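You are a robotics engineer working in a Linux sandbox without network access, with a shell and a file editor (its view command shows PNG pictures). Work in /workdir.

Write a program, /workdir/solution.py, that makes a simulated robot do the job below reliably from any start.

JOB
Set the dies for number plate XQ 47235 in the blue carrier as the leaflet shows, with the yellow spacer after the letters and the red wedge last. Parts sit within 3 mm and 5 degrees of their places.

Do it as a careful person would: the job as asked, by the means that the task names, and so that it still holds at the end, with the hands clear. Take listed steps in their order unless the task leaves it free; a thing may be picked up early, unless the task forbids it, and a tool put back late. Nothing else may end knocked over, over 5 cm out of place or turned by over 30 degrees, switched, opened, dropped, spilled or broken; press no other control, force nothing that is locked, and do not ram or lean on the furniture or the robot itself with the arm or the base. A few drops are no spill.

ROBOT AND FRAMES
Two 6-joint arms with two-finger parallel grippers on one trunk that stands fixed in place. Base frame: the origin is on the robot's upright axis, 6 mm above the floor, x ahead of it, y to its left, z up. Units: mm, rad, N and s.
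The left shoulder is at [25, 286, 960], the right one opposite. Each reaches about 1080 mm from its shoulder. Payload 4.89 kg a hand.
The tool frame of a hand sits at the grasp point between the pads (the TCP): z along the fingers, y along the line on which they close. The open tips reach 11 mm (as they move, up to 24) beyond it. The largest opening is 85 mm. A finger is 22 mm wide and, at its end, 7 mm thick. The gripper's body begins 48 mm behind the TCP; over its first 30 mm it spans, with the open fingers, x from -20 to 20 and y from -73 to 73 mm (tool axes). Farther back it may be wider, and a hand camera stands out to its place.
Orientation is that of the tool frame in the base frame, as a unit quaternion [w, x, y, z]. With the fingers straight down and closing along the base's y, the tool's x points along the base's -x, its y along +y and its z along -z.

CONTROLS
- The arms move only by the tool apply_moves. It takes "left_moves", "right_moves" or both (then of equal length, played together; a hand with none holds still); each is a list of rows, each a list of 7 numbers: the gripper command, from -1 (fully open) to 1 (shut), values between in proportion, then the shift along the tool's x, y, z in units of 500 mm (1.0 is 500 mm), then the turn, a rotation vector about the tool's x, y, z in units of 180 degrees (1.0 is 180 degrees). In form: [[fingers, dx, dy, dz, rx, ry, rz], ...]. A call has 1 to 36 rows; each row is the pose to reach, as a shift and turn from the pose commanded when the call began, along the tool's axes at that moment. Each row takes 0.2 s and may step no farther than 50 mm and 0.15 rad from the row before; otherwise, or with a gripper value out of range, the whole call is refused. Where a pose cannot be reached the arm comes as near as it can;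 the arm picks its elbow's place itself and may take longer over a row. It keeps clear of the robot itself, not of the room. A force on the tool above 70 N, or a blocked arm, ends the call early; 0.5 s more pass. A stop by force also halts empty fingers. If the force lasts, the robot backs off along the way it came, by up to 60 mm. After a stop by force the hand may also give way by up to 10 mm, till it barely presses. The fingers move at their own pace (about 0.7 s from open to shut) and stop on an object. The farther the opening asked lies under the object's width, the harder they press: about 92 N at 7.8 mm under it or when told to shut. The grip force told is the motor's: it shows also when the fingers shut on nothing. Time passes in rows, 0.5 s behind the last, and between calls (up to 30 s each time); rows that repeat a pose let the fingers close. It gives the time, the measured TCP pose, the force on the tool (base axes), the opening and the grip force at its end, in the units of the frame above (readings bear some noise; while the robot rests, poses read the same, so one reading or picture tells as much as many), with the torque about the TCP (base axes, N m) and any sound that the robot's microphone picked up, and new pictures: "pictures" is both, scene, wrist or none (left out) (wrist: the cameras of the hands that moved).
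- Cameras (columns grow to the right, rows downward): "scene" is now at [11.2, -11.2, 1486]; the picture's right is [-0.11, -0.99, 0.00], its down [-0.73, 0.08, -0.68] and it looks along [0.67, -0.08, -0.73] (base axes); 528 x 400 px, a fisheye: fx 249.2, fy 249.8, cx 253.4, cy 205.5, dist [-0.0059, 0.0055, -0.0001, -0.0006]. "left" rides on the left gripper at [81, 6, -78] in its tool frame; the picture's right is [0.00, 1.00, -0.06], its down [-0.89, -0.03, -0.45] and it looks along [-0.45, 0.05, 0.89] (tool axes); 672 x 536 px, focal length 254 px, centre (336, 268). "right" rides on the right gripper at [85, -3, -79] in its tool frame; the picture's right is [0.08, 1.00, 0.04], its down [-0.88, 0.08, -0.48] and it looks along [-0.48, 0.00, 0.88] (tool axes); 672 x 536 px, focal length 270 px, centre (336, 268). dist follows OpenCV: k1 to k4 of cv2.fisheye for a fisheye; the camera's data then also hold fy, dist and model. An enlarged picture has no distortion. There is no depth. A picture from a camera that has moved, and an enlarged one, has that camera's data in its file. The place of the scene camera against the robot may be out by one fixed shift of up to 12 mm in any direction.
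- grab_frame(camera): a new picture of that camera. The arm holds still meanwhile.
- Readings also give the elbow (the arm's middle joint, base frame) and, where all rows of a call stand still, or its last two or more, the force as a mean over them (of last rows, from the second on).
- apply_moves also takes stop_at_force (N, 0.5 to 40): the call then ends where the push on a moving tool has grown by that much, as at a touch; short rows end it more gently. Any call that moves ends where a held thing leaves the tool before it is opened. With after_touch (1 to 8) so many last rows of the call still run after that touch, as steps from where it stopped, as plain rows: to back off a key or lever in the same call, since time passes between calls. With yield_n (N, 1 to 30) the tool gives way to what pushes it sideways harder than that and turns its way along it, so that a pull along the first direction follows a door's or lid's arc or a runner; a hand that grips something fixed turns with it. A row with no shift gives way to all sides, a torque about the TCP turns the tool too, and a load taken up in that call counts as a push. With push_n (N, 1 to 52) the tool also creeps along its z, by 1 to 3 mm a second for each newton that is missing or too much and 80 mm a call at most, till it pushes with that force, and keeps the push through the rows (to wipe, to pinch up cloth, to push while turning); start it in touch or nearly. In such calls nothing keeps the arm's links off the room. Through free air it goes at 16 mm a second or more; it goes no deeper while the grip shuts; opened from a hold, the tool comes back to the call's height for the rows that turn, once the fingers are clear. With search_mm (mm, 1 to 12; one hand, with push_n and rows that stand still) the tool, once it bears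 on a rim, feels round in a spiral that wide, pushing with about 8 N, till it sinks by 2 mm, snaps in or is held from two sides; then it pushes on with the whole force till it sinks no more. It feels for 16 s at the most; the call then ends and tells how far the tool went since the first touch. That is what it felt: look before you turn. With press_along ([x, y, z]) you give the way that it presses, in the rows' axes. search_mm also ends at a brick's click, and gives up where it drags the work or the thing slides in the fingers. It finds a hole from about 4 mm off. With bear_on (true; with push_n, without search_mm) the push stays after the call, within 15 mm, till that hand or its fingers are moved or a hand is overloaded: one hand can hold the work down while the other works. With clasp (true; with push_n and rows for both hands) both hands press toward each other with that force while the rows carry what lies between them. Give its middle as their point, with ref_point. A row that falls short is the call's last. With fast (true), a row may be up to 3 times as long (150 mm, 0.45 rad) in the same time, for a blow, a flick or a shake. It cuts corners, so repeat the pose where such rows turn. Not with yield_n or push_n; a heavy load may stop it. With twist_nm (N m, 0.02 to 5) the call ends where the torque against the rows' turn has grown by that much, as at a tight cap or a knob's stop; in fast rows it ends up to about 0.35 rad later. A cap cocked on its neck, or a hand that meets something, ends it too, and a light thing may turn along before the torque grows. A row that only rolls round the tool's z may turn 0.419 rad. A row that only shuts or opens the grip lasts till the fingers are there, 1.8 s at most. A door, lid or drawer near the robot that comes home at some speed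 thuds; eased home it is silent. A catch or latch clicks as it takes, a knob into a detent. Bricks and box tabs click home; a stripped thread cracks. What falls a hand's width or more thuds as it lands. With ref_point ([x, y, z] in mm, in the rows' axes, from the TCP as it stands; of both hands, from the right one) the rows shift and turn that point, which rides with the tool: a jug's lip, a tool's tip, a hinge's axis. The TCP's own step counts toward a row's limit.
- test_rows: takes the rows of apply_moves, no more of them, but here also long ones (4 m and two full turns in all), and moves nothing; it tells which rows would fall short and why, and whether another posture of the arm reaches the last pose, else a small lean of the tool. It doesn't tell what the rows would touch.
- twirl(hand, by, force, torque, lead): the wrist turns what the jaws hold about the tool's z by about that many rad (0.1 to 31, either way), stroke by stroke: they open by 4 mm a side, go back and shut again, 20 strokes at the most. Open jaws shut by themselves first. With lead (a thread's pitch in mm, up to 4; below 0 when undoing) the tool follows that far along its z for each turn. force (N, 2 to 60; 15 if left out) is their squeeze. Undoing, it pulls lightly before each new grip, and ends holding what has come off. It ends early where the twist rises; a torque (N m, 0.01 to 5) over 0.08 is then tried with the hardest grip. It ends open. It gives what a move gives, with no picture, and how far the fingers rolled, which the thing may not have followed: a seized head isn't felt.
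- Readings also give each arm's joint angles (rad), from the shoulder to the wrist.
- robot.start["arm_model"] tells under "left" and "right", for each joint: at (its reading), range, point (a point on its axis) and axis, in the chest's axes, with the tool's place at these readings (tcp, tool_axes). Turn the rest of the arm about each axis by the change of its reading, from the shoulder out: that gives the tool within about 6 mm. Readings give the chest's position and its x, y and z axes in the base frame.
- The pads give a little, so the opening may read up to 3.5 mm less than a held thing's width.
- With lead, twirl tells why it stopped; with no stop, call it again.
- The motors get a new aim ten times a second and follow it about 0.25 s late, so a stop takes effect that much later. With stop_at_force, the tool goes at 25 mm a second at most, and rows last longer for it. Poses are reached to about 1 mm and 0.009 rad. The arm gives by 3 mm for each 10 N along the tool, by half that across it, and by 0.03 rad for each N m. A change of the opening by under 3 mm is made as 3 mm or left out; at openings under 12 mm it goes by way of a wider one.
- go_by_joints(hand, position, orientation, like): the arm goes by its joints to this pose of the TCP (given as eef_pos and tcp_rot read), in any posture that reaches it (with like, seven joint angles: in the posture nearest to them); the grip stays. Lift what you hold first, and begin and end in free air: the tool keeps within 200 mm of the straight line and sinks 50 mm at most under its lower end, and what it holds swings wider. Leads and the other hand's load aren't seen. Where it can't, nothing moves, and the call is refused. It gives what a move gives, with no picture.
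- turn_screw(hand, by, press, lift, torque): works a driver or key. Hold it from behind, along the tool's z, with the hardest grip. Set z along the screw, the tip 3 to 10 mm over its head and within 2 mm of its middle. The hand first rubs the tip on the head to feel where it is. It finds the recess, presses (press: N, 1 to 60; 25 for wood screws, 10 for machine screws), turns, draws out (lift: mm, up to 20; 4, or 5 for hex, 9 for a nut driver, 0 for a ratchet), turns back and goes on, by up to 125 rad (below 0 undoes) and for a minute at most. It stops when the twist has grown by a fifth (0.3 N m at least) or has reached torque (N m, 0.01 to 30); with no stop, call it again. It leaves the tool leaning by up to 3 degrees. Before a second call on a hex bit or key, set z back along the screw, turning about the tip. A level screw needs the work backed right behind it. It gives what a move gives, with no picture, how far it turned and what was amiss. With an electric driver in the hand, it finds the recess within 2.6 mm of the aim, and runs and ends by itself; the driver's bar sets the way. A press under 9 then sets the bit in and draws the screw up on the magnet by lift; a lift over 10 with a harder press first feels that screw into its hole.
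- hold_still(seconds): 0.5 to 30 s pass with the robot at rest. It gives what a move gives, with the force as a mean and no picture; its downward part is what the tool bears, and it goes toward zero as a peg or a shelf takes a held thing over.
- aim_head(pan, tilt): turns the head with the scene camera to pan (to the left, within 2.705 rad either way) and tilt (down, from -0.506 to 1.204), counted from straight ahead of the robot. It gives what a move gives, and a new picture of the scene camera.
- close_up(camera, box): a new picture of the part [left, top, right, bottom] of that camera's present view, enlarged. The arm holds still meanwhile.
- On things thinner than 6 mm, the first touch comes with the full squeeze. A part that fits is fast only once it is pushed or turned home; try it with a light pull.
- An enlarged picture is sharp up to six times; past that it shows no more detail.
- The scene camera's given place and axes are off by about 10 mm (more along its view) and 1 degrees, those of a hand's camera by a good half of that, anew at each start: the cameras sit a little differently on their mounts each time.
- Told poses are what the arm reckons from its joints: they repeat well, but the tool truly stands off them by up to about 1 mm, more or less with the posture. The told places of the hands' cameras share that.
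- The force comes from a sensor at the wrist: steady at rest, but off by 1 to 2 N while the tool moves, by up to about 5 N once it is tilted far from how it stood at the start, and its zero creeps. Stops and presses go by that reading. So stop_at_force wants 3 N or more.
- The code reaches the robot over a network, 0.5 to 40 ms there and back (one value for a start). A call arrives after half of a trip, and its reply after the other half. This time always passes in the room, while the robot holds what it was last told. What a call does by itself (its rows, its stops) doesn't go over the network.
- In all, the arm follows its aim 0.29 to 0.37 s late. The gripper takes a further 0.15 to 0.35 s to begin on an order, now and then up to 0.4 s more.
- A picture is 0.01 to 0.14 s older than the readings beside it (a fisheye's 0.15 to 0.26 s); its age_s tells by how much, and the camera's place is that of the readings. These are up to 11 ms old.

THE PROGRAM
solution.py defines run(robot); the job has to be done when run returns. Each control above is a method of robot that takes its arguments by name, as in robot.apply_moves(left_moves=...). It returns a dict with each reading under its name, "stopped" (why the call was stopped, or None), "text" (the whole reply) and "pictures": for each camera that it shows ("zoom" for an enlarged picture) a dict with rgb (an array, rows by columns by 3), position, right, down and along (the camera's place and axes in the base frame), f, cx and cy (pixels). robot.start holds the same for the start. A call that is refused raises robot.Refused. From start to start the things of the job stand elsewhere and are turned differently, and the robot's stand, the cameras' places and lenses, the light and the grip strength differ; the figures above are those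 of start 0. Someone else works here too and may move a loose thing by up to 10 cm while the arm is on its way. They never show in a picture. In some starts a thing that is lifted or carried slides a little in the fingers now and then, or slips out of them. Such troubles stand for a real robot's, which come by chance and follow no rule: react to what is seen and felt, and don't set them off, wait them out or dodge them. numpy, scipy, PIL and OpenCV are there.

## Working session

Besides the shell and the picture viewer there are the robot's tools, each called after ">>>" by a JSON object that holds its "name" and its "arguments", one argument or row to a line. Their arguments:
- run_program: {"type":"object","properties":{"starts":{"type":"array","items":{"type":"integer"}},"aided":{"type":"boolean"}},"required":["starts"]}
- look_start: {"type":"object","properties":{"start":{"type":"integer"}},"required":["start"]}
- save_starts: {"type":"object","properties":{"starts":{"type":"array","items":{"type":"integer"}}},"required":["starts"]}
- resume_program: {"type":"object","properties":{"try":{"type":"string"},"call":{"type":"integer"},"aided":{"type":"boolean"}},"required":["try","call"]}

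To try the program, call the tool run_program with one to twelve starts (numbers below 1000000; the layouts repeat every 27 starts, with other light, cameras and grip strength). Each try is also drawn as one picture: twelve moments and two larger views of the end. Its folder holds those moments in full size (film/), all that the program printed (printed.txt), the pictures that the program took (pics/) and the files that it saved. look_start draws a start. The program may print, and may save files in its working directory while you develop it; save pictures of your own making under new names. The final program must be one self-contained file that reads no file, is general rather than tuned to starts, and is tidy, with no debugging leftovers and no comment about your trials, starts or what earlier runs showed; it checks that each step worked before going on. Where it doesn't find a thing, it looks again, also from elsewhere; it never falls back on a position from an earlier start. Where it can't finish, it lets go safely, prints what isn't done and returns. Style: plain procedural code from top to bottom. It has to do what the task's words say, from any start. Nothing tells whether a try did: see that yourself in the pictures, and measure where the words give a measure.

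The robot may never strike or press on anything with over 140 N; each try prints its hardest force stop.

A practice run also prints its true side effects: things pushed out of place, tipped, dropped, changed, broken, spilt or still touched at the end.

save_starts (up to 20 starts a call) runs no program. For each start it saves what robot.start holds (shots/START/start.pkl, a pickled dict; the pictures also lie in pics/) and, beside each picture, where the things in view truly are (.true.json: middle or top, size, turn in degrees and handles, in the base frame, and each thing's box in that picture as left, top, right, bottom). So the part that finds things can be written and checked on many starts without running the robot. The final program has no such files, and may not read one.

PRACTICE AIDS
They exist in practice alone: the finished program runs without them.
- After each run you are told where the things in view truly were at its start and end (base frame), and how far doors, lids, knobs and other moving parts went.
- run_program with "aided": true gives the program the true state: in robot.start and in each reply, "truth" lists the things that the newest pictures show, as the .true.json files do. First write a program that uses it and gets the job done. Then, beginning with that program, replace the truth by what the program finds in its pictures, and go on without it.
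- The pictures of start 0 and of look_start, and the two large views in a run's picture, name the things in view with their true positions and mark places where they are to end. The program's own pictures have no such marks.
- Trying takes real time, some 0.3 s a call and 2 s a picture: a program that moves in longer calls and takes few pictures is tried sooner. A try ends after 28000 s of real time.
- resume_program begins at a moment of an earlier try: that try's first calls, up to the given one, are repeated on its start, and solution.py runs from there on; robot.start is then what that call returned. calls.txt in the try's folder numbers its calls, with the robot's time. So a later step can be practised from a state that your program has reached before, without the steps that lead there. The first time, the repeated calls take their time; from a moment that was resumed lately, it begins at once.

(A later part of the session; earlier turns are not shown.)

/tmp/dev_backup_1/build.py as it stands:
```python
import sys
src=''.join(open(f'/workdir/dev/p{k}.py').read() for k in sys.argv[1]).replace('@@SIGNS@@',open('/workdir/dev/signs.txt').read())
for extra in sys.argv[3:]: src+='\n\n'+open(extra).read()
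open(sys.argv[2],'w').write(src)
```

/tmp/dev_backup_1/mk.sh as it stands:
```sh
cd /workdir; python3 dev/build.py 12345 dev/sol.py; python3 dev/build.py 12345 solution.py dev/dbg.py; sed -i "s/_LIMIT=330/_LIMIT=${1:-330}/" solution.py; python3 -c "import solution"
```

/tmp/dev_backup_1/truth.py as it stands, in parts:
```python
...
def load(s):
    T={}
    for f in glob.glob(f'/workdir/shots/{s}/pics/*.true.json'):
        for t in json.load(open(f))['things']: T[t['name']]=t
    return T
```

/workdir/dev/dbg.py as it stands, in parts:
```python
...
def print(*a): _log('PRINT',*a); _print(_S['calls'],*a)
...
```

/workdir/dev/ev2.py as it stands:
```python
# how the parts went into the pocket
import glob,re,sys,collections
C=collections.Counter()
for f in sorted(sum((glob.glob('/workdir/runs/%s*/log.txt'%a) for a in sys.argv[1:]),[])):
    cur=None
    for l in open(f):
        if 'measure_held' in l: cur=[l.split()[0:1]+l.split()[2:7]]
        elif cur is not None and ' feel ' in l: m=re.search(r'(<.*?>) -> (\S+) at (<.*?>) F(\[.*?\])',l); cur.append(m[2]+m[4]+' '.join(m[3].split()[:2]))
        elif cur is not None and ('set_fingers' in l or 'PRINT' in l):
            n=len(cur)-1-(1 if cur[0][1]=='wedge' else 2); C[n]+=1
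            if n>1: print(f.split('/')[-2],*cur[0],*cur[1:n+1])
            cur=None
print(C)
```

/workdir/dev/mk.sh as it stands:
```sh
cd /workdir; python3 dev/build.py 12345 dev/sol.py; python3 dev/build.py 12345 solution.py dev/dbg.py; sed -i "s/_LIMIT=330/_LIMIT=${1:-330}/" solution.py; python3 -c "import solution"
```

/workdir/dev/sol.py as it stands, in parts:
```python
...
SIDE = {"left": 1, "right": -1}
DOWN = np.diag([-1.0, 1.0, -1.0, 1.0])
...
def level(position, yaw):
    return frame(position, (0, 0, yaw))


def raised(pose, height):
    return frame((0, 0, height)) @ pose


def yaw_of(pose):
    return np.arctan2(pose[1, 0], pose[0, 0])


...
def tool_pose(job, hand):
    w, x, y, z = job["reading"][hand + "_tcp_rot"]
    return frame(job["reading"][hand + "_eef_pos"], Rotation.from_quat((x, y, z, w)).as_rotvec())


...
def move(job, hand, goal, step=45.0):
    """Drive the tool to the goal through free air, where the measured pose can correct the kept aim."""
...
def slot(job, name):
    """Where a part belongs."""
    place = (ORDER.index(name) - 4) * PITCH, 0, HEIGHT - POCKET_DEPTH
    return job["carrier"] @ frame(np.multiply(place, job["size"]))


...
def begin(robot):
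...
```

View /workdir/runs/027_start65/film.png

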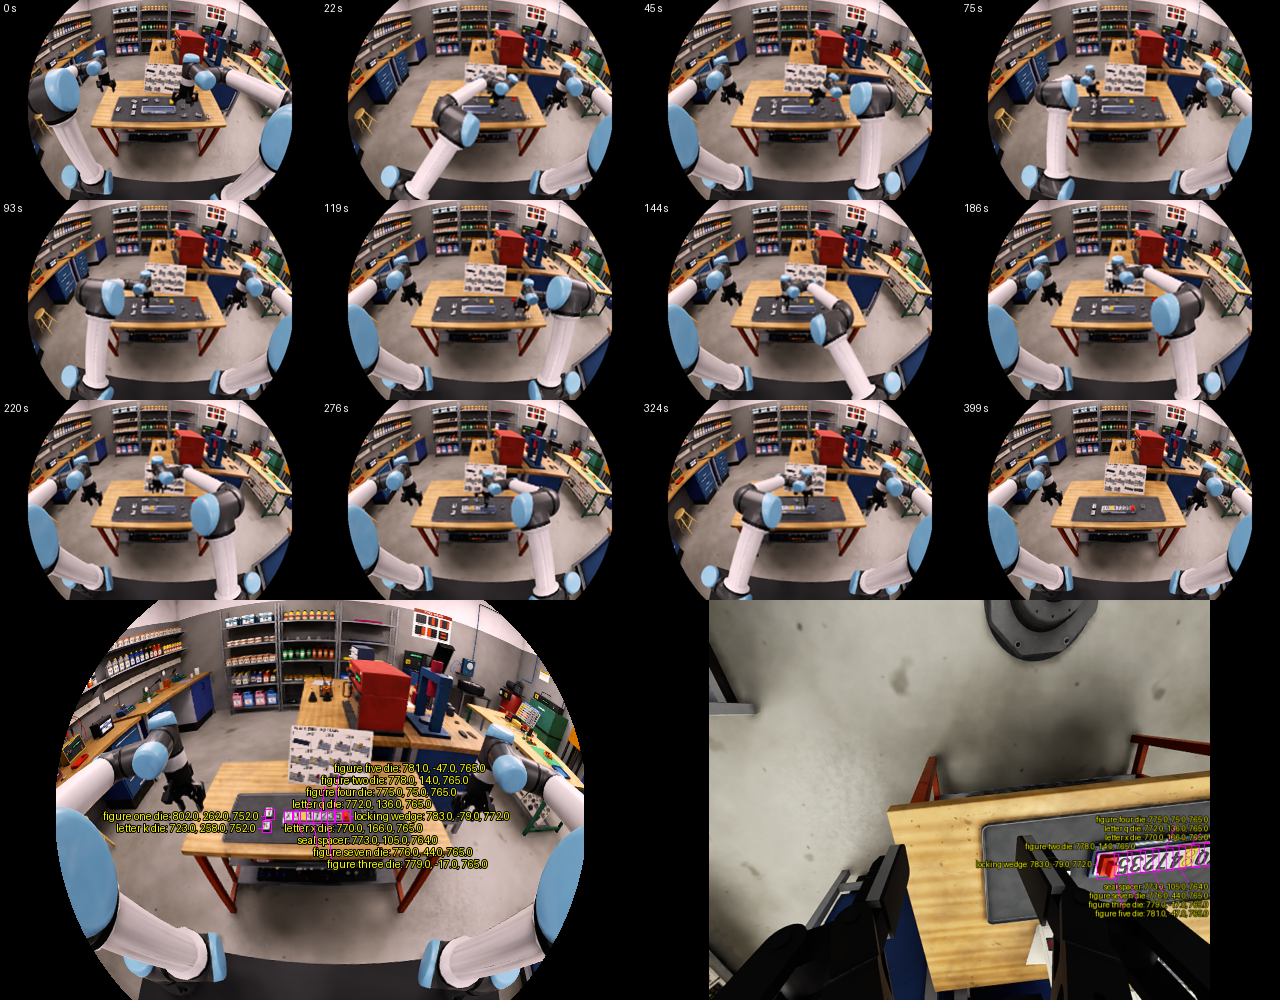

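```bash
cd /workdir && ls shots | head -40; ls shots/0 shots/0/pics; python3 - <<'E'
import json,glob
f=glob.glob('/workdir/shots/0/pics/*scene*.true.json')[0]
d=json.load(open(f))
print(json.dumps(d)[:2500])
E
```

```text
0
1
10
11
12
13
14
15
16
17
18
19
2
3
4
5
6
7
8
9
shots/0:
pics
start.pkl

shots/0/pics:
000_left.json
000_left.png
000_left.true.json
000_right.json
000_right.png
000_right.true.json
000_scene.json
000_scene.png
000_scene.true.json
{"time_s": 0.0, "things": [{"name": "letter x die", "centre": [713.0, -174.0, 750.0], "size": [31.0, 53.0, 21.0], "yaw": -95.0, "tilt": 0, "foot_top_z": [739.0, 760.0], "box": [268, 199, 278, 211]}, {"name": "letter q die", "centre": [864.0, 136.0, 750.0], "size": [31.0, 53.0, 21.0], "yaw": 142.0, "tilt": 0, "foot_top_z": [739.0, 760.0], "box": [191, 182, 204, 192]}, {"name": "seal spacer", "centre": [916.0, -150.0, 748.0], "size": [31.0, 53.0, 18.0], "yaw": 158.0, "tilt": 0, "foot_top_z": [739.0, 757.0], "box": [253, 169, 265, 179]}, {"name": "figure four die", "centre": [846.0, 378.0, 750.0], "size": [31.0, 53.0, 21.0], "yaw": -141.0, "tilt": 0, "foot_top_z": [739.0, 760.0], "box": [139, 190, 153, 202]}, {"name": "figure seven die", "centre": [743.0, 382.0, 750.0], "size": [31.0, 53.0, 21.0], "yaw": 44.0, "tilt": 0, "foot_top_z": [739.0, 760.0], "box": [135, 207, 148, 219]}, {"name": "figure two die", "centre": [722.0, -382.0, 745.0], "size": [31.0, 53.0, 21.0], "yaw": -68.0, "tilt": 0, "foot_top_z": [734.0, 755.0], "box": [313, 194, 325, 206]}, {"name": "figure three die", "centre": [900.0, -250.0, 750.0], "size": [31.0, 53.0, 21.0], "yaw": 111.0, "tilt": 0, "foot_top_z": [739.0, 760.0], "box": [275, 169, 287, 180]}, {"name": "figure five die", "centre": [881.0, 33.0, 750.0], "size": [31.0, 53.0, 21.0], "yaw": -114.0, "tilt":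 0, "foot_top_z": [739.0, 760.0], "box": [215, 177, 225, 188]}, {"name": "locking wedge", "centre": [871.0, -371.0, 751.0], "size": [31.0, 53.0, 34.0], "yaw": -131.0, "tilt": 0, "foot_top_z": [734.0, 768.0], "box": [301, 171, 313, 183]}, {"name": "letter k die", "centre": [695.0, 283.0, 750.0], "size": [31.0, 53.0, 21.0], "yaw": -83.0, "tilt": 0, "foot_top_z": [739.0, 760.0], "box": [157, 212, 166, 226]}, {"name": "die carrier", "centre": [764.0, 70.0, 749.0], "size": [309.0, 98.0, 20.0], "yaw": -83.0, "tilt": 0, "foot_top_z": [739.0, 759.0], "box": [176, 188, 251, 218]}, {"name": "figure one die", "centre": [777.0, 293.0, 750.0], "size": [31.0, 53.0, 21.0], "yaw": -83.0, "tilt": 0, "foot_top_z": [739.0, 760.0], "box": [157, 199, 166, 211]}, {"name": "die pan", "centre": [793.0, 73.0, 741.0], "size": [821.0, 332.0, 13.0], "yaw": -83.0, "tilt": 0, "foot_top_z": [734.0, 747.0], "box": [118, 162, 315, 249]}]}
```

```bash
cd /workdir && cat > dev/ev3.py <<'E'
# true offsets of the final parts from evenly spaced places, from aided logs
import glob,re,sys,pickle,numpy as np
np.set_printoptions(precision=1,suppress=True,linewidth=200)
O=['letter x die','letter q die','seal spacer','figure four die','figure seven die','figure two die','figure three die','figure five die','locking wedge']
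A=[]
for f in sorted(sum((glob.glob('/workdir/runs/%s*/log.txt'%a) for a in sys.argv[1:]),[])):
    T={}
    for l in open(f):
        m=re.search(r'TRUTH (.*?) \[(.*?)\] (\S+) (\S+) \[(.*?)\] ?(\[.*\])?',l)
        if m: T[m[1]]=(np.array(eval(m[2])),float(m[3]))
    cal=pickle.load(open(f.replace('log.txt','cal.pkl'),'rb'))
    C=cal['carrier'].copy(); C[:2,3]=T['die carrier'][0][:2]
    L=np.array([(T[n][0]-C[:3,3])@C[:3,:3] for n in O])
    dx=L[:,0]-(np.arange(9)-4)*31.35*cal['size']
    A.append(dx)
    print(f.split('/')[-2],'%.3f'%cal['size'],dx,'| y',L[:,1].min().round(1),L[:,1].max().round(1))
print(np.mean(A,0).round(2).tolist(),np.std(A,0).round(2).tolist())
E
python3 dev/ev3.py 025 026 027
```

```text
025_start17 1.049 [ 1.3 -0.6 -0.3 -1.2 -1.  -1.8 -2.6 -2.4 -2.2] | y -0.9 0.3
025_start30 1.039 [-0.7 -1.  -1.4 -0.7 -2.  -2.3 -2.7 -2.9 -1.3] | y -0.6 0.4
025_start32 0.985 [-0.7 -0.6 -1.4 -1.2 -2.  -1.8 -2.6 -2.4 -1.2] | y -0.0 0.8
025_start34 1.049 [ 0.1 -0.7 -0.5 -1.2 -0.9 -1.7 -1.5 -2.2 -1. ] | y -0.2 1.1
025_start38 0.984 [-0.8 -0.6 -1.4 -1.2 -2.  -1.8 -2.6 -2.4 -1.2] | y -0.1 0.7
025_start39 1.010 [-0.6 -1.2 -0.8 -1.4 -2.1 -2.6 -2.3 -2.8 -1.4] | y -0.9 0.2
025_start40 1.035 [-0.8 -1.1 -1.5 -1.8 -2.1 -2.4 -2.6 -2.9 -1.3] | y 0.1 1.0
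025_start41 1.058 [ 0.1  0.2 -0.9 -1.  -1.  -1.  -2.  -2.1 -0.1] | y -0.2 1.0
025_start42 0.984 [-0.7 -0.5 -1.4 -1.2 -2.  -1.8 -2.6 -2.4 -1.3] | y -0.0 1.0
025_start43 1.025 [ 1.2  0.1 -0.9 -0.9 -1.  -1.1 -2.1 -2.1 -1.2] | y -0.4 0.6
025_start44 1.046 [-0.1 -0.8 -1.6 -1.3 -2.  -1.7 -2.4 -3.2 -0.8] | y -0.8 0.5
025_start45 1.018 [ 1.6 -0.3 -0.2 -1.1 -0.9 -1.9 -1.7 -2.6 -1.5] | y 0.3 1.1
026_start46 0.992 [-1.1 -1.1 -1.1 -2.  -2.  -2.  -1.9 -2.9 -1.8] | y 0.0 0.3
026_start54 1.000 [-0.5 -0.6 -0.7 -0.9 -1.  -1.2 -2.3 -2.4 -0.6] | y -0.7 0.6
026_start55 0.999 [ 1.6 -0.6 -0.7 -0.9 -1.1 -2.3 -2.3 -2.5 -0.7] | y 0.2 1.0
026_start56 1.000 [-0.7 -1.  -1.3 -1.7 -2.  -2.3 -2.7 -3.  -0.3] | y 0.3 1.2
026_start57 1.039 [-0.7 -1.1 -1.4 -1.7 -2.  -2.3 -2.7 -2.9 -1.2] | y -0.5 0.6
026_start58 1.007 [-0.  -0.5 -1.  -0.5 -1.  -1.6 -2.  -2.5 -1. ] | y -0.1 0.8
026_start59 0.986 [-0.6 -0.5 -1.3 -2.1 -1.9 -2.8 -2.6 -1.5 -0.3] | y 0.1 1.1
026_start60 1.031 [-0.7 -1.  -1.4 -1.7 -2.  -2.3 -2.6 -3.  -1.3] | y -0.3 0.7
026_start61 1.049 [ 1.1 -0.6 -0.4 -1.1 -2.  -1.7 -2.5 -2.3 -1. ] | y 0.2 1.3
026_start62 0.996 [ 0.8 -0.4 -0.6 -0.8 -0.9 -1.2 -1.3 -2.5 -0.7] | y 0.5 1.4
026_start63 1.017 [ 1.  -0.7 -0.6 -1.3 -1.  -1.7 -1.5 -2.3 -1. ] | y -0.8 0.4
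026_start64 1.008 [ 0.3 -0.3 -0.8 -1.4 -1.  -1.5 -2.1 -1.7 -1.3] | y 0.1 1.0
027_start65 0.982 [-1.  -0.7 -1.5 -1.2 -2.  -2.7 -2.5 -3.2 -2. ] | y -0.0 0.8
027_start66 1.011 [ 0.6 -1.1 -0.7 -1.4 -2.  -2.6 -2.3 -2.9 -1.6] | y -0.1 0.2
027_start67 1.036 [-0.8 -1.  -1.4 -1.7 -2.1 -2.4 -2.7 -3.  -1.4] | y 0.2 1.0
027_start68 1.057 [ 0.   0.1 -1.  -1.  -1.  -1.  -2.1 -2.1 -1. ] | y -0.7 0.8
027_start69 0.984 [-0.6 -0.5 -1.3 -2.2 -2.  -1.8 -2.7 -2.5 -2.3] | y -0.1 1.1
027_start70 1.025 [ 0.2  1.1 -0.9 -0.9 -1.  -2.1 -2.1 -2.1 -0.2] | y -0.4 0.6
027_start71 1.048 [ 0.1 -0.7 -0.5 -1.2 -2.  -1.7 -2.5 -2.3 -1.1] | y -0.7 0.3
027_start72 1.018 [-0.5 -0.3 -0.2 -1.1 -0.9 -1.9 -1.7 -2.6 -1.5] | y 0.3 1.0
027_start73 0.993 [ 0.9 -1.  -1.  -1.  -2.  -2.  -3.  -2.9 -1.9] | y 0.0 0.2
027_start81 0.999 [-0.5 -0.7 -0.7 -0.9 -1.  -1.2 -2.2 -2.3 -0.5] | y -0.4 0.6
027_start82 0.998 [ 0.4  0.4 -0.8 -0.9 -1.1 -1.3 -2.4 -2.5 -0.6] | y 0.3 1.3
027_start83 1.000 [-0.6 -1.  -1.3 -1.7 -1.  -1.4 -2.7 -2.  -1.4] | y 0.3 1.3
[-0.04, -0.58, -0.96, -1.26, -1.53, -1.86, -2.32, -2.52, -1.15] [0.78, 0.48, 0.39, 0.39, 0.51, 0.5, 0.4, 0.4, 0.52]
```

```bash
cd /workdir && tail -4 runs/027_start68/calls.txt | cut -c1-200 && cat > dev/probe_marks.py <<'E'
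import pickle as _pk
def run(robot):
    job = begin(robot)
E
python3 - <<'E'
import pickle,numpy as np
cal=pickle.load(open('/workdir/runs/027_start68/cal.pkl','rb'))
src=open('/workdir/dev/sol.py').read()
src+='''

def run(robot):
    job = {"robot": robot, "reading": robot.start, "size": %r, "parts": {}, "set": [], "held": None, "failed": [], "hints": {},
           "carrier": np.array(%r), "pan": level((829,-31,746), -np.pi / 2), "pan half": np.array([400.0, 250.0]),
           "aim": {}, "opening": {}, "mount": {h: np.array(m) for h, m in %r.items()}, "bias": {h: np.array(m) for h, m in %r.items()},
           "shoulder": {"left": np.array([25,286,960.]), "right": np.array([25,-286,960.])}}
    for hand in SIDE:
        job["aim"][hand] = tool_pose(job, hand); job["opening"][hand] = 85
    hand = "right"
    target = slot(job, "3")
    tool = level((0,0,0), yaw_of(target) + np.pi / 2) @ DOWN
    cam = tool @ job["mount"][hand]
    tool[:3, 3] = target[:3, 3] + (0, 0, 115) - cam[:3, 3] + 0*target[:3,0] - 25*target[:3,1]
    move(job, hand, raised(tool, 80))
    move(job, hand, tool, 15)
    r = robot.grab_frame(camera=hand)
    print(tool_pose(job, hand)[:3, 3])
''' % (float(cal['size']),cal['carrier'].tolist(),{h:m.tolist() for h,m in cal['mount'].items()},{h:cal[h].tolist() for h in ('left','right')})
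open('/workdir/solution.py','w').write(src)
E
```

```text
216 413.8 s close_up
217 417.5 s apply_moves
218 417.5 s close_up
219 421.6 s apply_moves
```

>>> {"name": "resume_program", "arguments": {
  "try": "027_start68",
  "call": 219,
  "aided": true
}}

```text
start 68: the program ran to its end; ended at 427 s after 3 calls; force stops 0; side effects: none; picture: runs/028_start68/film.png
truly, at the start (base frame, mm): letter x die middle [928.0, -369.0, 756.0], turned -13.0 degrees; letter q die middle [700.0, -4.0, 756.0], turned 163.0 degrees; seal spacer middle [764.0, -312.0, 755.0], turned -94.0 degrees; figure four die middle [816.0, -392.0, 756.0], turned -142.0 degrees; figure seven die middle [717.0, 324.0, 756.0], turned -15.0 degrees; figure two die middle [899.0, 128.0, 756.0], turned -49.0 degrees; figure three die middle [906.0, 207.0, 756.0], turned -65.0 degrees; locking wedge middle [933.0, -215.0, 763.0], turned -115.0 degrees; figure eight die middle [858.0, -251.0, 756.0], turned -85.0 degrees; letter k die middle [739.0, 184.0, 756.0], turned -85.0 degrees; die carrier middle [801.0, -33.0, 756.0], turned -85.0 degrees; figure one die middle [819.0, 191.0, 756.0], turned -85.0 degrees; die pan middle [829.0, -31.0, 747.0], turned -85.0 degrees
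truly, at the end (base frame, mm): letter x die middle [790.0, 99.0, 770.0], turned -85.0 degrees; letter q die middle [793.0, 66.0, 770.0], turned -85.0 degrees; seal spacer middle [795.0, 34.0, 769.0], turned 95.0 degrees; figure four die middle [798.0, 1.0, 770.0], turned -85.0 degrees; figure seven die middle [801.0, -32.0, 770.0], turned -85.0 degrees; figure two die middle [804.0, -65.0, 770.0], turned -85.0 degrees; figure three die middle [807.0, -97.0, 770.0], turned -85.0 degrees; figure five die middle [810.0, -130.0, 770.0], turned -85.0 degrees; locking wedge middle [813.0, -164.0, 777.0], turned -85.0 degrees; die pan middle [829.0, -31.0, 747.0], turned -85.0 degrees; die carrier middle [801.0, -33.0, 756.0], turned -85.0 degrees; figure eight die middle [858.0, -251.0, 756.0], turned -85.0 degrees; figure one die middle [819.0, 191.0, 756.0], turned -85.0 degrees; letter k die middle [739.0, 184.0, 756.0], turned -85.0 degrees; die leaflet middle [1150.0, 86.0, 873.0], turned -87.0 degrees
[866.8 -90.8 815.3]
```

```bash
cd /workdir && bash dev/mk.sh 700; python3 - <<'E'
from PIL import Image
im=Image.open('/workdir/runs/028_start68/film.png'); print(im.size)
im.crop((700,600,1220,1000)).resize((1560,1200),Image.LANCZOS).save('/tmp/m.png')
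E
ls runs/028_start68 runs/028_start68/*/
```

```text
(1280, 1000)
runs/028_start68:
calls.txt
film
film.png
pics
printed.txt
solution.py

runs/028_start68/film/:
00_0s.png
01_31s.png
02_47s.png
03_76s.png
04_102s.png
05_124s.png
06_160s.png
07_189s.png
08_238s.png
09_297s.png
10_350s.png
11_427s.png

runs/028_start68/pics/:
262_right.json
262_right.png
```

View /tmp/m.png

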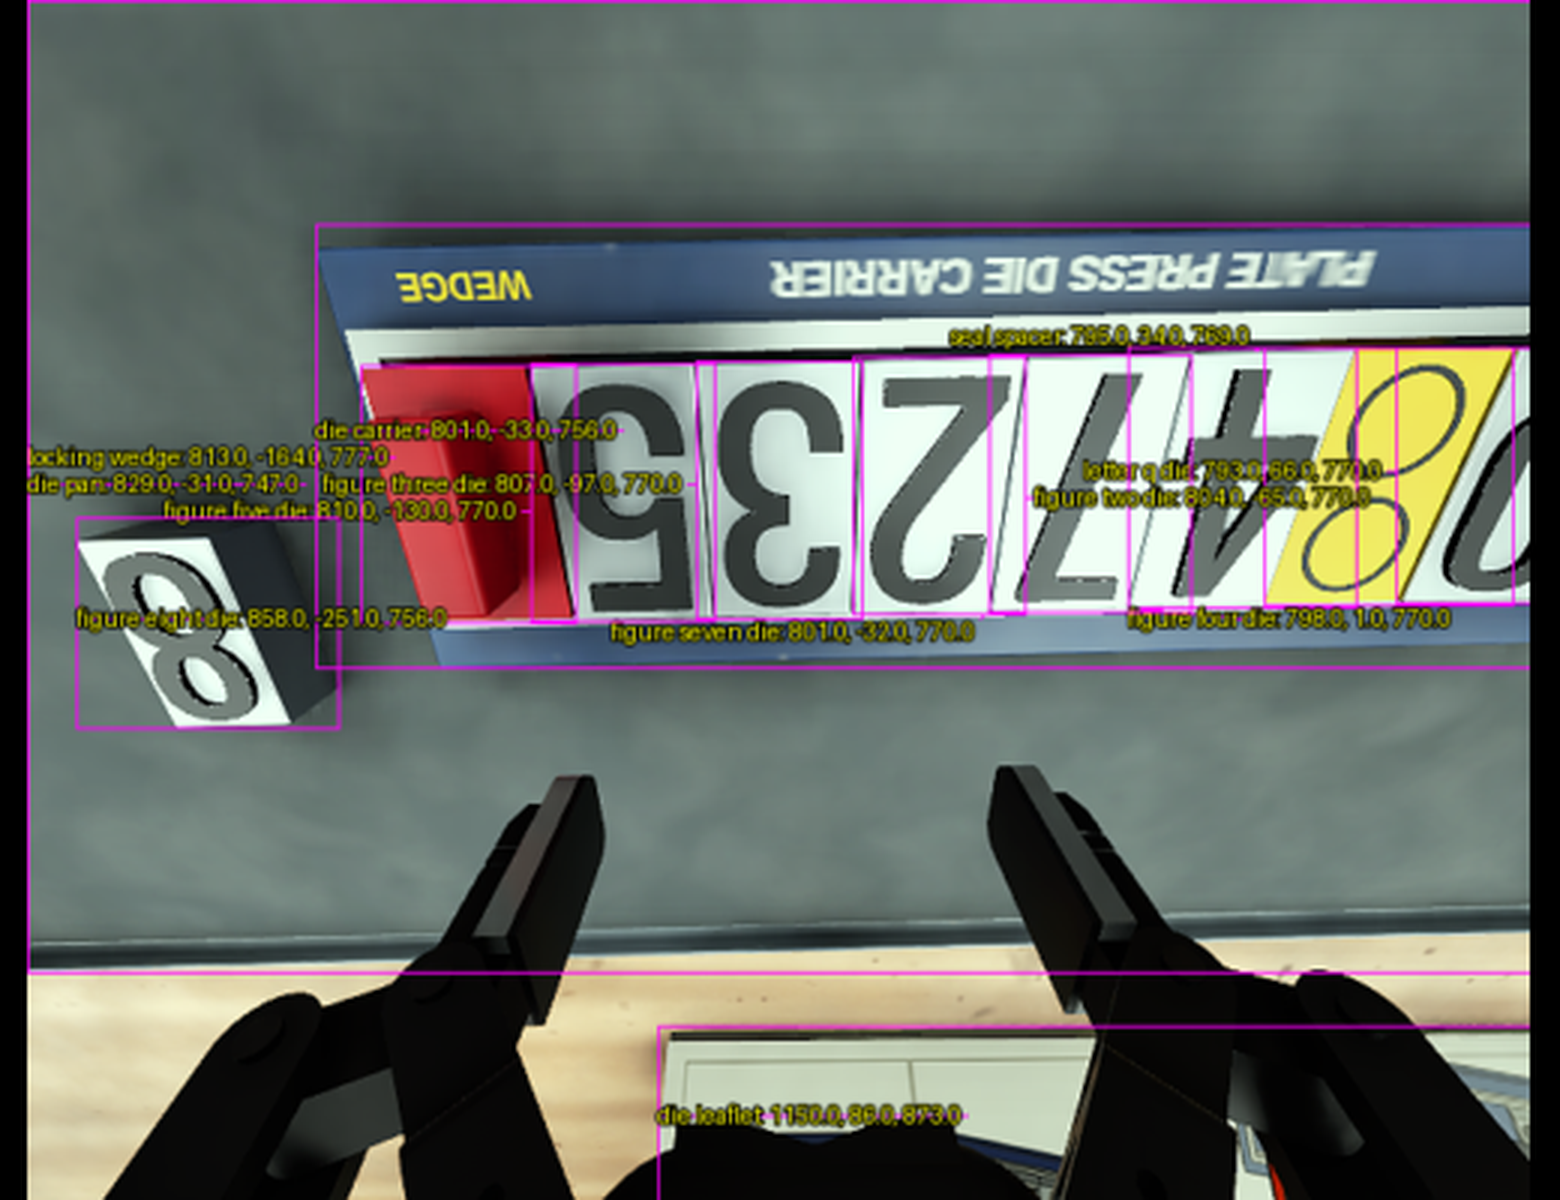

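```bash
cd /workdir && for r in $(ls runs | cut -d_ -f1 | sort -u | tail -20); do f=$(ls -d runs/${r}_* | head -1); n=$(ls -d runs/${r}_* | wc -l); echo "$f x$n: $(grep -h -E 'towards_wedge\) @|gap = 3|towards_wedge \* ' $f/solution.py | tr -s ' ' | tr '\n' ' ' | cut -c1-260)"; done
```

```text
runs/009_start0 x1:  entry = frame(towards_wedge * (-0.3 if name == "wedge" else 2.0)) @ place  feel(job, hand, frame(-2.4 * towards_wedge) @ job["aim"][hand], 6, 1) 
runs/010_start0 x1:  entry = frame(towards_wedge * (-0.3 if name == "wedge" else 2.0)) @ place  feel(job, hand, frame(-2.4 * towards_wedge) @ job["aim"][hand], 12, 1) 
runs/011_start1 x2:  entry = frame(towards_wedge * (-0.3 if name == "wedge" else 2.0)) @ place  feel(job, hand, frame(-3.5 * towards_wedge) @ job["aim"][hand], 12, 1) 
runs/012_start1 x1:  entry = frame(towards_wedge * (-0.3 if name == "wedge" else 2.0)) @ place  feel(job, hand, frame(-3.5 * towards_wedge) @ job["aim"][hand], 12, 1) 
runs/013_start2 x2:  entry = frame(towards_wedge * (-0.3 if name == "wedge" else 2.0)) @ place  feel(job, hand, frame(-3.5 * towards_wedge) @ job["aim"][hand], 12, 1) 
runs/014_start1 x2:  entry = frame(towards_wedge * (-0.3 if name == "wedge" else 2.0)) @ place  feel(job, hand, frame(-3.5 * towards_wedge) @ job["aim"][hand], 12, 1) 
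runs/015_start1 x1:  entry = frame(towards_wedge * (-0.3 if name == "wedge" else 2.0)) @ place  feel(job, hand, frame(-3.5 * towards_wedge) @ job["aim"][hand], 12, 1) 
runs/016_start2 x1:  entry = frame(towards_wedge * (-0.3 if name == "wedge" else 2.0)) @ place  feel(job, hand, frame(-3.5 * towards_wedge) @ job["aim"][hand], 12, 1) 
runs/017_start2 x1:  entry = frame(towards_wedge * (-0.3 if name == "wedge" else 2.0)) @ place  feel(job, hand, frame(-3.5 * towards_wedge) @ job["aim"][hand], 12, 1) 
runs/018_start10 x6:  entry = frame(towards_wedge * (-0.3 if name == "wedge" else 2.0)) @ place  feel(job, hand, frame(-3.5 * towards_wedge) @ job["aim"][hand], 12, 1) 
runs/019_start6 x1:  entry = frame(towards_wedge * (-0.9 if name == "wedge" else 2.0)) @ place  feel(job, hand, frame(-3.5 * towards_wedge) @ job["aim"][hand], 12, 1) 
runs/020_start11 x11:  entry = frame(towards_wedge * (-0.9 if name == "wedge" else 2.0)) @ place  feel(job, hand, frame(-3.5 * towards_wedge) @ job["aim"][hand], 12, 1) 
runs/021_start6 x1:  entry = frame(towards_wedge * (-0.9 if name == "wedge" else 2.0)) @ place  feel(job, hand, frame(-3.5 * towards_wedge) @ job["aim"][hand], 12, 1) 
runs/022_start12 x1:  entry = frame(towards_wedge * (-0.9 if name == "wedge" else 2.0)) @ place  feel(job, hand, frame(-3.5 * towards_wedge) @ job["aim"][hand], 12, 1) 
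runs/023_start17 x1:  entry = frame(towards_wedge * (-0.9 if name == "wedge" else 2.0)) @ place  feel(job, hand, frame(-3.5 * towards_wedge) @ job["aim"][hand], 12, 1) 
runs/024_start12 x12:  entry = frame(towards_wedge * (-0.9 if name == "wedge" else 2.0)) @ place  feel(job, hand, frame(-3.5 * towards_wedge) @ job["aim"][hand], 12, 1) 
runs/025_start17 x12:  entry = frame(towards_wedge * (-0.9 if name == "wedge" else 2.0)) @ place  gap = 3.5 + (PITCH - WIDTH) * ORDER.index(name)  feel(job, hand, frame(-gap * towards_wedge) @ job["aim"][hand], 12, 1) 
runs/026_start46 x12:  entry = frame(towards_wedge * (-0.9 if name == "wedge" else 2.0)) @ place  gap = 3.5 + (PITCH - WIDTH) * ORDER.index(name)  feel(job, hand, frame(-gap * towards_wedge) @ job["aim"][hand], 12, 1) 
runs/027_start65 x12:  entry = frame(towards_wedge * (-0.9 if name == "wedge" else 2.0)) @ place  gap = 3.5 + (PITCH - WIDTH) * ORDER.index(name)  feel(job, hand, frame(-gap * towards_wedge) @ job["aim"][hand], 12, 1) 
runs/028_start68 x1:  entry = frame(towards_wedge * (-0.9 if name == "wedge" else 2.0)) @ place  gap = 3.5 + (PITCH - WIDTH) * ORDER.index(name)  feel(job, hand, frame(-gap * towards_wedge) @ job["aim"][hand], 12, 1) 
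```

```bash
cd /workdir && python3 dev/ev3.py 018 020 024 2>&1 | tail -32; python3 dev/ev2.py 018 020 024 | cut -c1-220; for d in runs/024_*; do echo $d $(grep -h PRINT $d/log.txt | grep -v "held thing\|not where\|real\|All nine" | cut -c1-90 | head -3 | tr '\n' '|'); done
```

```text
018_start10 1.009 [ 0.5  0.8 -0.8 -0.4  0.  -1.6 -1.2 -1.8 -1.4] | y -0.5 1.0
018_start14 1.055 [-0.1  0.9 -0.1 -1.  -1.   0.  -1.9 -1.9  0.2] | y -0.2 0.6
018_start5 0.985 [-0.7 -0.5 -1.3 -1.2 -2.  -1.8 -2.6 -2.4 -0.2] | y 0.0 1.0
018_start6 1.030 [-0.9 -1.2 -1.5 -1.7 -2.  -2.3 -1.5 -1.8  0.9] | y -0.4 0.6
018_start8 0.995 [-0.4 -0.5 -0.7 -0.8 -1.9 -2.1 -2.2 -2.4 -1.5] | y 0.4 1.4
018_start9 1.018 [ 0.1 -0.6 -0.4 -1.2 -1.  -0.8 -1.6 -1.4 -0.2] | y -0.6 0.4
020_start11 0.983 [-0.9 -0.7 -1.4 -1.2 -2.  -1.8 -1.6 -2.4 -1.1] | y -0.7 0.7
020_start12 1.010 [-0.6 -1.2 -0.8 -1.4 -2.  -1.6 -1.2 -2.8 -1.4] | y 0.1 0.2
020_start13 1.033 [-1.1 -1.3 -1.6 -0.8 -1.1 -2.2 -1.5 -1.8  0.1] | y -0.2 0.9
020_start15 1.000 [  91.9  176.6  358.1 -306.8  347.4  442.4 -248.4  157.9 -477.3] | y -100.9 127.5
020_start16 1.023 [-0. -0. -0.  0. -1. -1. -1. -1.  1.] | y -0.5 0.3
020_start17 1.063 [ 2.   0.7  0.5 -0.7 -2.  -1.3 -3.5 -1.7 -1.9] | y -0.5 0.3
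020_start18 1.018 [ 0.5 -0.3 -0.2 -1.1  0.1 -1.9 -1.8 -1.6 -0.5] | y -0.1 1.0
020_start19 0.993 [-0.1 -1.  -1.  -1.  -2.  -2.  -2.  -2.9 -0.9] | y -0.1 0.3
020_start27 1.001 [-0.3 -0.5 -0.6 -0.9 -1.  -1.2 -1.3 -1.6  0.3] | y -0.5 0.2
020_start29 1.000 [-0.6 -1.  -0.3 -1.7 -1.  -2.4 -2.7 -2.  -1.4] | y 0.1 1.0
020_start4 1.005 [-0.2 -0.6 -1.1 -0.6 -1.  -1.5 -1.9 -1.4 -0.8] | y -0.6 0.8
024_start12 1.010 [-0.6 -1.2 -0.8 -1.5 -1.  -1.6 -2.3 -2.8 -0.4] | y -0.9 0.2
024_start15 0.984 [-0.7 -0.5 -1.3 -1.2 -2.  -1.8 -1.6 -2.5 -1.3] | y -0.1 0.9
024_start17 1.048 [ 0.1 -0.7 -0.5 -1.2 -1.  -1.8 -1.5 -1.3 -1. ] | y -0.6 0.3
024_start28 0.997 [ 0.2  0.2  0.1 -1.  -1.1 -1.2 -1.3 -1.3 -0.4] | y 0.4 1.3
024_start30 1.042 [  -0.3   -0.7   -1.3   -0.6  320.6 -371.6 -407.3 -541.2    1.3] | y -71.7 119.3
024_start31 1.007 [ 0.  -0.5  0.  -0.5 -1.  -1.6 -2.  -1.6 -2. ] | y -0.5 0.8
024_start32 0.985 [-0.7 -0.5 -1.4 -1.2 -2.  -1.8 -1.6 -2.4 -1.2] | y -0.1 0.9
024_start33 1.033 [ 0.6 -0.8 -1.2 -1.6 -2.  -1.4 -0.8 -2.2 -1.5] | y -0.3 0.7
024_start34 1.049 [ 1.  -0.7 -0.4 -1.2 -0.9 -1.6 -0.5 -1.2  0. ] | y 0.2 1.3
024_start35 0.995 [ 0.7 -0.5 -0.7 -0.8 -0.9 -1.1 -0.3 -1.5  0.4] | y 0.2 1.0
024_start36 1.018 [ 0.1 -0.6 -0.4 -1.2 -1.  -1.8 -0.6 -1.4 -2.1] | y -0.5 0.4
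024_start37 1.010 [ 0.6 -0.1 -0.7 -0.3 -1.  -1.7 -1.3 -0.9 -0.5] | y -0.4 1.0
[3.11, 5.62, 11.66, -11.54, 21.84, 0.96, -24.1, -14.94, -17.07] [16.79, 32.32, 65.48, 55.81, 85.04, 107.29, 85.27, 103.64, 86.98]
020_start11 89 spacer {right w52 m6.5 tilt-0.3 2.26[-2.5, -1.1, 3.7]<772.7 102.0 0.31[-0.3, -0.4, 0.0]<772.7 101.7
020_start18 164 7 {left w54 m6.5 tilt0.3 2.03[-3.2, 0.2, 4.9]<820.9 104.9 0.41[-2.0, 0.4, -0.2]<820.9 105.3
020_start27 106 4 {left w53 m6.5 tilt-0.1 2.39[-2.8, -1.5, 4.1]<760.7 98.2 0.25[0.0, -0.1, -0.7]<760.9 98.2
020_start29 149 2 {right w53 m6.5 tilt0.4 2.10[-2.3, 0.1, 2.8]<811.5 -114.3 0.44[-1.2, 0.4, -0.5]<811.7 -114.4
024_start15 183 3 {left w52 m6.5 tilt8.1 2.76[-2.6, 0.9, 5.0]<849.4 0.4 2.22[-4.2, 0.7, 4.3]<848.9 0.1 0.69[-3.2, 0.7, -0.2]<848.8 -0.4
024_start33 94 Q {left w55 m6.5 tilt-0.1 2.75[-3.6, 0.6, 4.4]<855.4 87.3 0.26[-2.0, -0.4, -0.3]<855.4 87.4
Counter({1: 267, 2: 5, -2: 3, 3: 1})
runs/024_start12
runs/024_start15
runs/024_start17 243 PRINT Trying again: wedge does not lie flat in its slot.|361 PRINT Trying again: wedge does not lie flat in its slot.|381 PRINT Giving up: too many attempts at wedge.|
runs/024_start28
runs/024_start30 148 PRINT Trying again: 4 does not lie flat in its slot.|167 PRINT Trying again: 4 does not lie flat in its slot.|186 PRINT Trying again: 4 does not lie flat in its slot.|
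runs/024_start31
runs/024_start32 226 PRINT Trying again: wedge does not lie flat in its slot.|247 PRINT Trying again: wedge does not lie flat in its slot.|283 PRINT Giving up: too many attempts at wedge.|
runs/024_start33
runs/024_start34 125 PRINT Trying again: 4 does not lie flat in its slot.|255 PRINT Trying again: wedge does not lie flat in its slot.|292 PRINT Trying again: wedge does not lie flat in its slot.|
runs/024_start35
runs/024_start36
runs/024_start37 149 PRINT Trying again: the fingers did not close on 7.|
```

```bash
cd /workdir && for s in 17 30 32 34; do echo == $s; grep -B14 "does not lie flat" runs/024_start$s/log.txt | grep -E "TRUTH|best_fit|PRINT|feel" | cut -c1-200 | head -9; done
```

```text
== 17
233     TRUTH locking wedge [915.0, 56.0, 770.0] -60.0 0 [752.0, 788.0] 
234     TRUTH locking wedge [915.0, 57.0, 805.0] -60.0 0 [787.0, 823.0] 
235     TRUTH locking wedge [800.0, -121.0, 805.0] -94.0 1 [787.0, 823.0] 
236   best_fit -> (<800.0 -120.6 805.4 y85.7 s0.9> 0.88) wedge view#236 moved [-0.2  0.2  0.5]
237     TRUTH locking wedge [798.0, -152.0, 805.0] -94.0 1 [786.0, 823.0] 
238      TRUTH locking wedge [798.0, -152.0, 774.0] -94.0 1 [756.0, 793.0] 
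238  feel  left <799.3 -145.8 786.9 y-94.1 s164.2> -> 0.30 at <799.2 -146.0 787.1 y-94.1 s164.1> F[-0.2, -1.2, 0.1] w55.2/68 
239  feel  left <799.3 -145.8 776.9 y-94.1 s164.2> -> 8.92 at <799.1 -146.2 785.8 y-94.1 s164.0> F[-0.9, -0.4, 3.1] w55.2/67 stopped in row 10 (left hand): the force on the tool changed by as much as 
243   best_fit -> (<796.8 -151.3 777.6 y85.6 s1.1> 0.97) wedge view#243 moved [1.6 1.9 4.1]
== 30
139     TRUTH figure four die [857.0, 222.0, 793.0] -83.0 0 [782.0, 804.0] 
140   best_fit -> (<857.1 222.7 800.6 y-83.3 s1.6> 0.93) 4 view#140 moved [-0.3  0.1 -0.5]
141     TRUTH figure four die [860.0, 187.0, 795.0] -83.0 2 [783.0, 806.0] 
142      TRUTH figure four die [860.0, 187.0, 763.0] -83.0 1 [752.0, 774.0] 
142  feel  left <860.1 188.2 781.8 y-82.9 s178.3> -> 0.27 at <859.9 188.3 781.7 y-82.9 s178.5> F[-0.6, 0.2, -0.3] w54.7/73 
143      TRUTH figure four die [860.0, 190.0, 763.0] -83.0 1 [752.0, 775.0] 
143  feel  left <859.7 191.7 781.8 y-82.9 s178.3> -> 0.38 at <859.8 191.3 781.8 y-82.9 s178.5> F[0.0, 0.1, 0.1] w54.7/72 
144  feel  left <859.7 191.7 771.8 y-82.9 s178.3> -> 8.31 at <860.0 191.2 780.1 y-82.9 s178.5> F[-0.4, 0.9, 1.7] w54.7/72 stopped in row 10 (left hand): the force on the tool changed by as much as was
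148   best_fit -> (<860.5 190.7 768.9 y-82.9 s5.1> 0.98) 4 view#148 moved [-0.5  0.5 -0.4]
== 32
217     TRUTH locking wedge [914.0, -339.0, 802.0] -79.0 0 [785.0, 819.0] 
218     TRUTH locking wedge [812.0, -86.0, 802.0] -86.0 0 [785.0, 819.0] 
219   best_fit -> (<811.7 -86.2 801.9 y93.8 s0.8> 0.85) wedge view#219 moved [-0.4  0.4 -0.2]
220     TRUTH locking wedge [815.0, -117.0, 802.0] -86.0 1 [785.0, 819.0] 
221      TRUTH locking wedge [815.0, -117.0, 772.0] -86.0 1 [755.0, 789.0] 
221  feel  right <814.4 -116.9 784.0 y-86.2 s178.9> -> 0.59 at <814.9 -117.0 784.3 y-86.2 s178.8> F[0.0, -0.3, -0.1] w52.1/27 
222      TRUTH locking wedge [815.0, -117.0, 770.0] -86.0 1 [753.0, 787.0] 
222  feel  right <814.4 -116.9 774.0 y-86.2 s178.9> -> 8.24 at <814.7 -117.4 782.2 y-86.1 s179.0> F[0.1, 0.4, 1.7] w52.1/26 stopped in row 10 (right hand): the force on the tool changed by as much as 
226   best_fit -> (<813.3 -117.2 771.5 y94.2 s7.5> 0.90) wedge view#226 moved [0.9 0.8 1. ]
== 34
116     TRUTH figure four die [766.0, 101.0, 800.0] -85.0 1 [789.0, 811.0] 
117   best_fit -> (<765.4 99.9 807.3 y-85.2 s0.7> 0.90) 4 view#117 moved [-0.1 -0.1 -3.9]
118     TRUTH figure four die [763.0, 131.0, 804.0] -85.0 0 [793.0, 815.0] 
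119      TRUTH figure four die [763.0, 131.0, 773.0] -85.0 0 [762.0, 785.0] 
119  feel  left <762.6 129.4 794.4 y94.8 s179.3> -> 0.36 at <762.9 129.5 794.3 y94.8 s179.5> F[0.0, 0.3, -1.0] w55.1/20 
120      TRUTH figure four die [762.0, 134.0, 774.0] -85.0 0 [763.0, 785.0] 
120  feel  left <762.3 132.9 794.4 y94.8 s179.3> -> 0.56 at <762.2 132.5 794.8 y94.9 s179.6> F[0.1, -3.7, -0.5] w55.1/20 
121      TRUTH figure four die [763.0, 134.0, 772.0] -85.0 0 [761.0, 783.0] 
121  feel  left <762.3 132.9 784.4 y94.8 s179.3> -> 8.29 at <762.8 132.6 792.7 y94.9 s179.5> F[-0.2, -1.0, 1.2] w55.1/20 stopped in row 10 (left hand): the force on the tool changed by as much as was 
```

```bash
cd /workdir && awk '$1>=224 && $1<=262' runs/024_start17/log.txt | cut -c1-210 | head -60; echo; awk '$1>=144 && $1<=156' runs/024_start30/log.txt | cut -c1-210 | head -30
```

```text
224  find_parts view#224 <837.1 -25.1 759.7 y-94.2 s0.0> (130 130) -> 5<801.0 -118.6 772.9 y-94.3 s0.0> 3<802.7 -84.8 772.3 y-94.1 s0.0> spacer<812.6 45.2 772.4 y-94.2 s0.0> 2<805.6 -52.1 772.0 y-94.0 s0.0> 7<8
224 plan  wedge -> ({left w55 m6.5 tilt-15.0 tcp[ 5.9  0.  12.5]} None) 
224 examine  wedge {left w55 m6.5 tilt-15.0 tcp[ 5.9  0.  12.5]}
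227  best_fit -> (<916.7 56.8 759.0 y120.4 s0.5> 0.98) wedge view#227 moved [ 2.  -6.3 -5.5]
227  best_fit -> (<916.8 56.7 759.0 y120.4 s0.0> 0.98) wedge view#227 moved [-0.1 -0.   0. ]
227 = -> False 
227 plan  wedge -> ({left w55 m6.5 tilt-15.0 tcp[ 5.9  0.  12.5]} None) 
227 examine  wedge {left w55 m6.5 tilt-15.0 tcp[ 5.9  0.  12.5]}
229  best_fit -> (<916.6 56.9 758.8 y120.4 s0.2> 0.99) wedge view#229 moved [ 0.3  0.1 -0.2]
229  best_fit -> (<916.6 56.9 758.8 y120.4 s0.0> 0.99) wedge view#229 moved [-0. -0. -0.]
229 = -> True 
229 pick  wedge {left w55 m6.5 tilt-15.0 tcp[ 5.9  0.  12.5]}
231  feel  left <913.6 62.0 771.3 y-59.6 s165.0> -> 0.62 at <913.1 61.9 771.0 y-59.7 s164.9> F[-0.1, -0.7, 1.0] w68.4/0 
232  set_fingers  left 45.33 -> None at <913.1 62.0 771.5 y-59.7 s164.9> F[0.0, -0.7, 1.7] w55.2/67 
233     TRUTH locking wedge [915.0, 56.0, 770.0] -60.0 0 [752.0, 788.0] 
234     TRUTH locking wedge [915.0, 57.0, 805.0] -60.0 0 [787.0, 823.0] 
234 insert  wedge {left w55 m6.5 tilt-15.0 tcp[ 5.9  0.  12.5]}
235     TRUTH locking wedge [800.0, -121.0, 805.0] -94.0 1 [787.0, 823.0] 
236   best_fit -> (<800.0 -120.6 805.4 y85.7 s0.9> 0.88) wedge view#236 moved [-0.2  0.2  0.5]
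236  measure_held  wedge {left w55 m6.5 tilt-15.8 tcp[ 6.3 -0.2 12. ]} -> (view#236 <800.0 -120.6 805.4 y85.7 s0.9>) {left w55 m6.5 tilt-15.8 tcp[ 6.3 -0.2 12. ]}
236  fit -> (<808.3 -21.9 761.6 y-94.2 s0.0> 0.99) carrier view#236 moved [0.5 0.6 0. ]
237     TRUTH locking wedge [798.0, -152.0, 805.0] -94.0 1 [786.0, 823.0] 
238      TRUTH locking wedge [798.0, -152.0, 774.0] -94.0 1 [756.0, 793.0] 
238  feel  left <799.3 -145.8 786.9 y-94.1 s164.2> -> 0.30 at <799.2 -146.0 787.1 y-94.1 s164.1> F[-0.2, -1.2, 0.1] w55.2/68 
239  feel  left <799.3 -145.8 776.9 y-94.1 s164.2> -> 8.92 at <799.1 -146.2 785.8 y-94.1 s164.0> F[-0.9, -0.4, 3.1] w55.2/67 stopped in row 10 (left hand): the force on the tool changed by as much as was asked;
240  set_fingers  left 63.33 -> None at <799.1 -146.2 785.7 y-94.1 s164.0> F[0.0, -0.8, 0.9] w64.0/0 
241  check_flat  left wedge
243   best_fit -> (<796.8 -151.3 777.6 y85.6 s1.1> 0.97) wedge view#243 moved [1.6 1.9 4.1]
243 PRINT Trying again: wedge does not lie flat in its slot.
243 recover  wedge
243 search_part  wedge ([ 798.6 -153.   773.4])
246  find_parts view#246 <798.6 -153.0 759.7 y-94.2 s0.0> (130 130) -> 8<829.2 -238.8 760.0 y-94.2 s0.0> 5<801.2 -119.0 772.0 y-94.4 s0.0> 3<802.9 -85.4 772.5 y-94.2 s0.0> 2<806.0 -52.7 771.7 y-94.2 s0.0> 
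248  find_parts view#248 <798.6 -153.0 759.7 y-94.2 s0.0> (130 130) -> 8<829.6 -239.2 759.3 y-94.1 s0.0> 5<802.6 -118.9 771.8 y-94.4 s0.0> 3<804.5 -85.0 771.5 y-94.1 s0.0> 2<807.7 -52.4 771.3 y-94.4 s0.0> 
250  find_parts view#250 <798.6 -153.0 759.7 y-94.2 s0.0> (130 130) -> 8<829.1 -238.7 759.3 y-94.2 s0.0> 3<802.4 -84.6 772.5 y-94.5 s0.0> 5<800.9 -117.6 771.6 y-94.2 s0.0> 2<805.4 -51.7 772.1 y-94.2 s0.0> 
252  find_parts view#252 <798.6 -153.0 759.7 y-94.2 s0.0> (130 130) -> 3<802.9 -85.7 772.7 y-94.2 s0.0> 2<806.1 -53.3 771.8 y-94.2 s0.0> 7<808.9 -20.6 770.7 y-94.2 s0.0> 5<801.2 -119.5 772.2 y-94.5 s0.0> 8<829.
252  find_tumbled_wedge -> <799.0 -152.7 769.1 y83.9 s10.7> 
252 plan  wedge -> ({right w55 m6.5 tilt10.0 tcp[-12.3   0.   14.1]} <757.1 -213.7 759.7 y-94.2 s0.0>) 
252 examine  wedge {right w55 m6.5 tilt10.0 tcp[-12.3   0.   14.1]}
254  best_fit -> (<797.6 -152.1 772.9 y85.9 s1.3> 0.92) wedge view#254 moved [-0.2  1.8  3.6]
254  best_fit -> (<797.7 -152.3 773.2 y85.6 s0.0> 0.92) wedge view#254 moved [-0.1 -0.   0.3]
254 = -> False 
254 plan  wedge -> ({right w55 m6.5 tilt-0.0 tcp[ 0.   0.  10.4]} None) 
254 examine  wedge {right w55 m6.5 tilt-0.0 tcp[ 0.   0.  10.4]}
256  best_fit -> (<797.6 -151.8 772.0 y85.8 s1.6> 0.89) wedge view#256 moved [ 0.5  0.1 -1.2]
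256  best_fit -> (<797.6 -151.8 772.3 y85.7 s0.0> 0.89) wedge view#256 moved [-0.   0.   0.2]
256 = -> True 
256 pick  wedge {right w55 m6.5 tilt-0.0 tcp[ 0.   0.  10.4]}
258  feel  right <797.6 -151.8 782.6 y-94.3 s180.0> -> 0.50 at <797.7 -151.3 782.7 y-94.1 s180.0> F[-0.5, 0.2, 0.7] w68.4/0 
259  set_fingers  right 45.33 -> None at <797.8 -151.4 783.0 y-94.6 s180.0> F[1.6, 0.0, 0.8] w55.6/69 
260     TRUTH locking wedge [798.0, -152.0, 785.0] -94.0 1 [767.0, 803.0] 
261     TRUTH locking wedge [798.0, -152.0, 806.0] -94.0 1 [788.0, 824.0] 
261 insert  wedge {right w55 m6.5 tilt-0.0 tcp[ 0.   0.  10.4]}
262     TRUTH locking wedge [801.0, -121.0, 806.0] -94.0 1 [788.0, 824.0] 

144  feel  left <859.7 191.7 771.8 y-82.9 s178.3> -> 8.31 at <860.0 191.2 780.1 y-82.9 s178.5> F[-0.4, 0.9, 1.7] w54.7/72 stopped in row 10 (left hand): the force on the tool changed by as much as was asked; th
145  set_fingers  left 63.03 -> None at <859.4 192.0 780.1 y-82.9 s178.5> F[0.1, 0.4, 0.2] w63.7/0 
146  check_flat  left 4
148   best_fit -> (<860.5 190.7 768.9 y-82.9 s5.1> 0.98) 4 view#148 moved [-0.5  0.5 -0.4]
148 PRINT Trying again: 4 does not lie flat in its slot.
148 recover  4
148 search_part  4 ([860.  190.2 769.3])
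150  find_parts view#150 <860.0 190.2 755.6 y-82.9 s0.0> (130 130) -> spacer<855.7 223.3 767.7 y-82.9 s0.0> 4<860.2 190.4 767.2 y-82.9 s0.0> X<848.4 289.0 764.2 y-83.0 s0.0> Q<852.2 256.1 765.7 y-83.0 s0.0> 
150 plan  4 -> ({left w55 m6.5 tilt-0.0 tcp[ 0.   0.  10.5]} None) 
150 examine  4 {left w55 m6.5 tilt-0.0 tcp[ 0.   0.  10.5]}
152  best_fit -> (<859.8 190.2 768.5 y-82.9 s0.3> 0.92) 4 view#152 moved [ 0.1 -0.5  1.4]
152  best_fit -> (<859.8 190.3 768.7 y-82.9 s0.0> 0.92) 4 view#152 moved [-0.1  0.   0.1]
152 = -> True 
152 pick  4 {left w55 m6.5 tilt-0.0 tcp[ 0.   0.  10.5]}
154  feel  left <859.8 190.3 779.2 y97.1 s180.0> -> 0.69 at <859.5 190.9 779.4 y97.2 s180.0> F[-0.2, 0.3, 0.1] w68.4/0 
155  set_fingers  left 45.03 -> None at <859.5 190.9 779.5 y97.2 s180.0> F[0.1, 0.1, 0.1] w54.7/71 
156     TRUTH figure four die [859.0, 191.0, 772.0] -83.0 0 [762.0, 783.0] 
```

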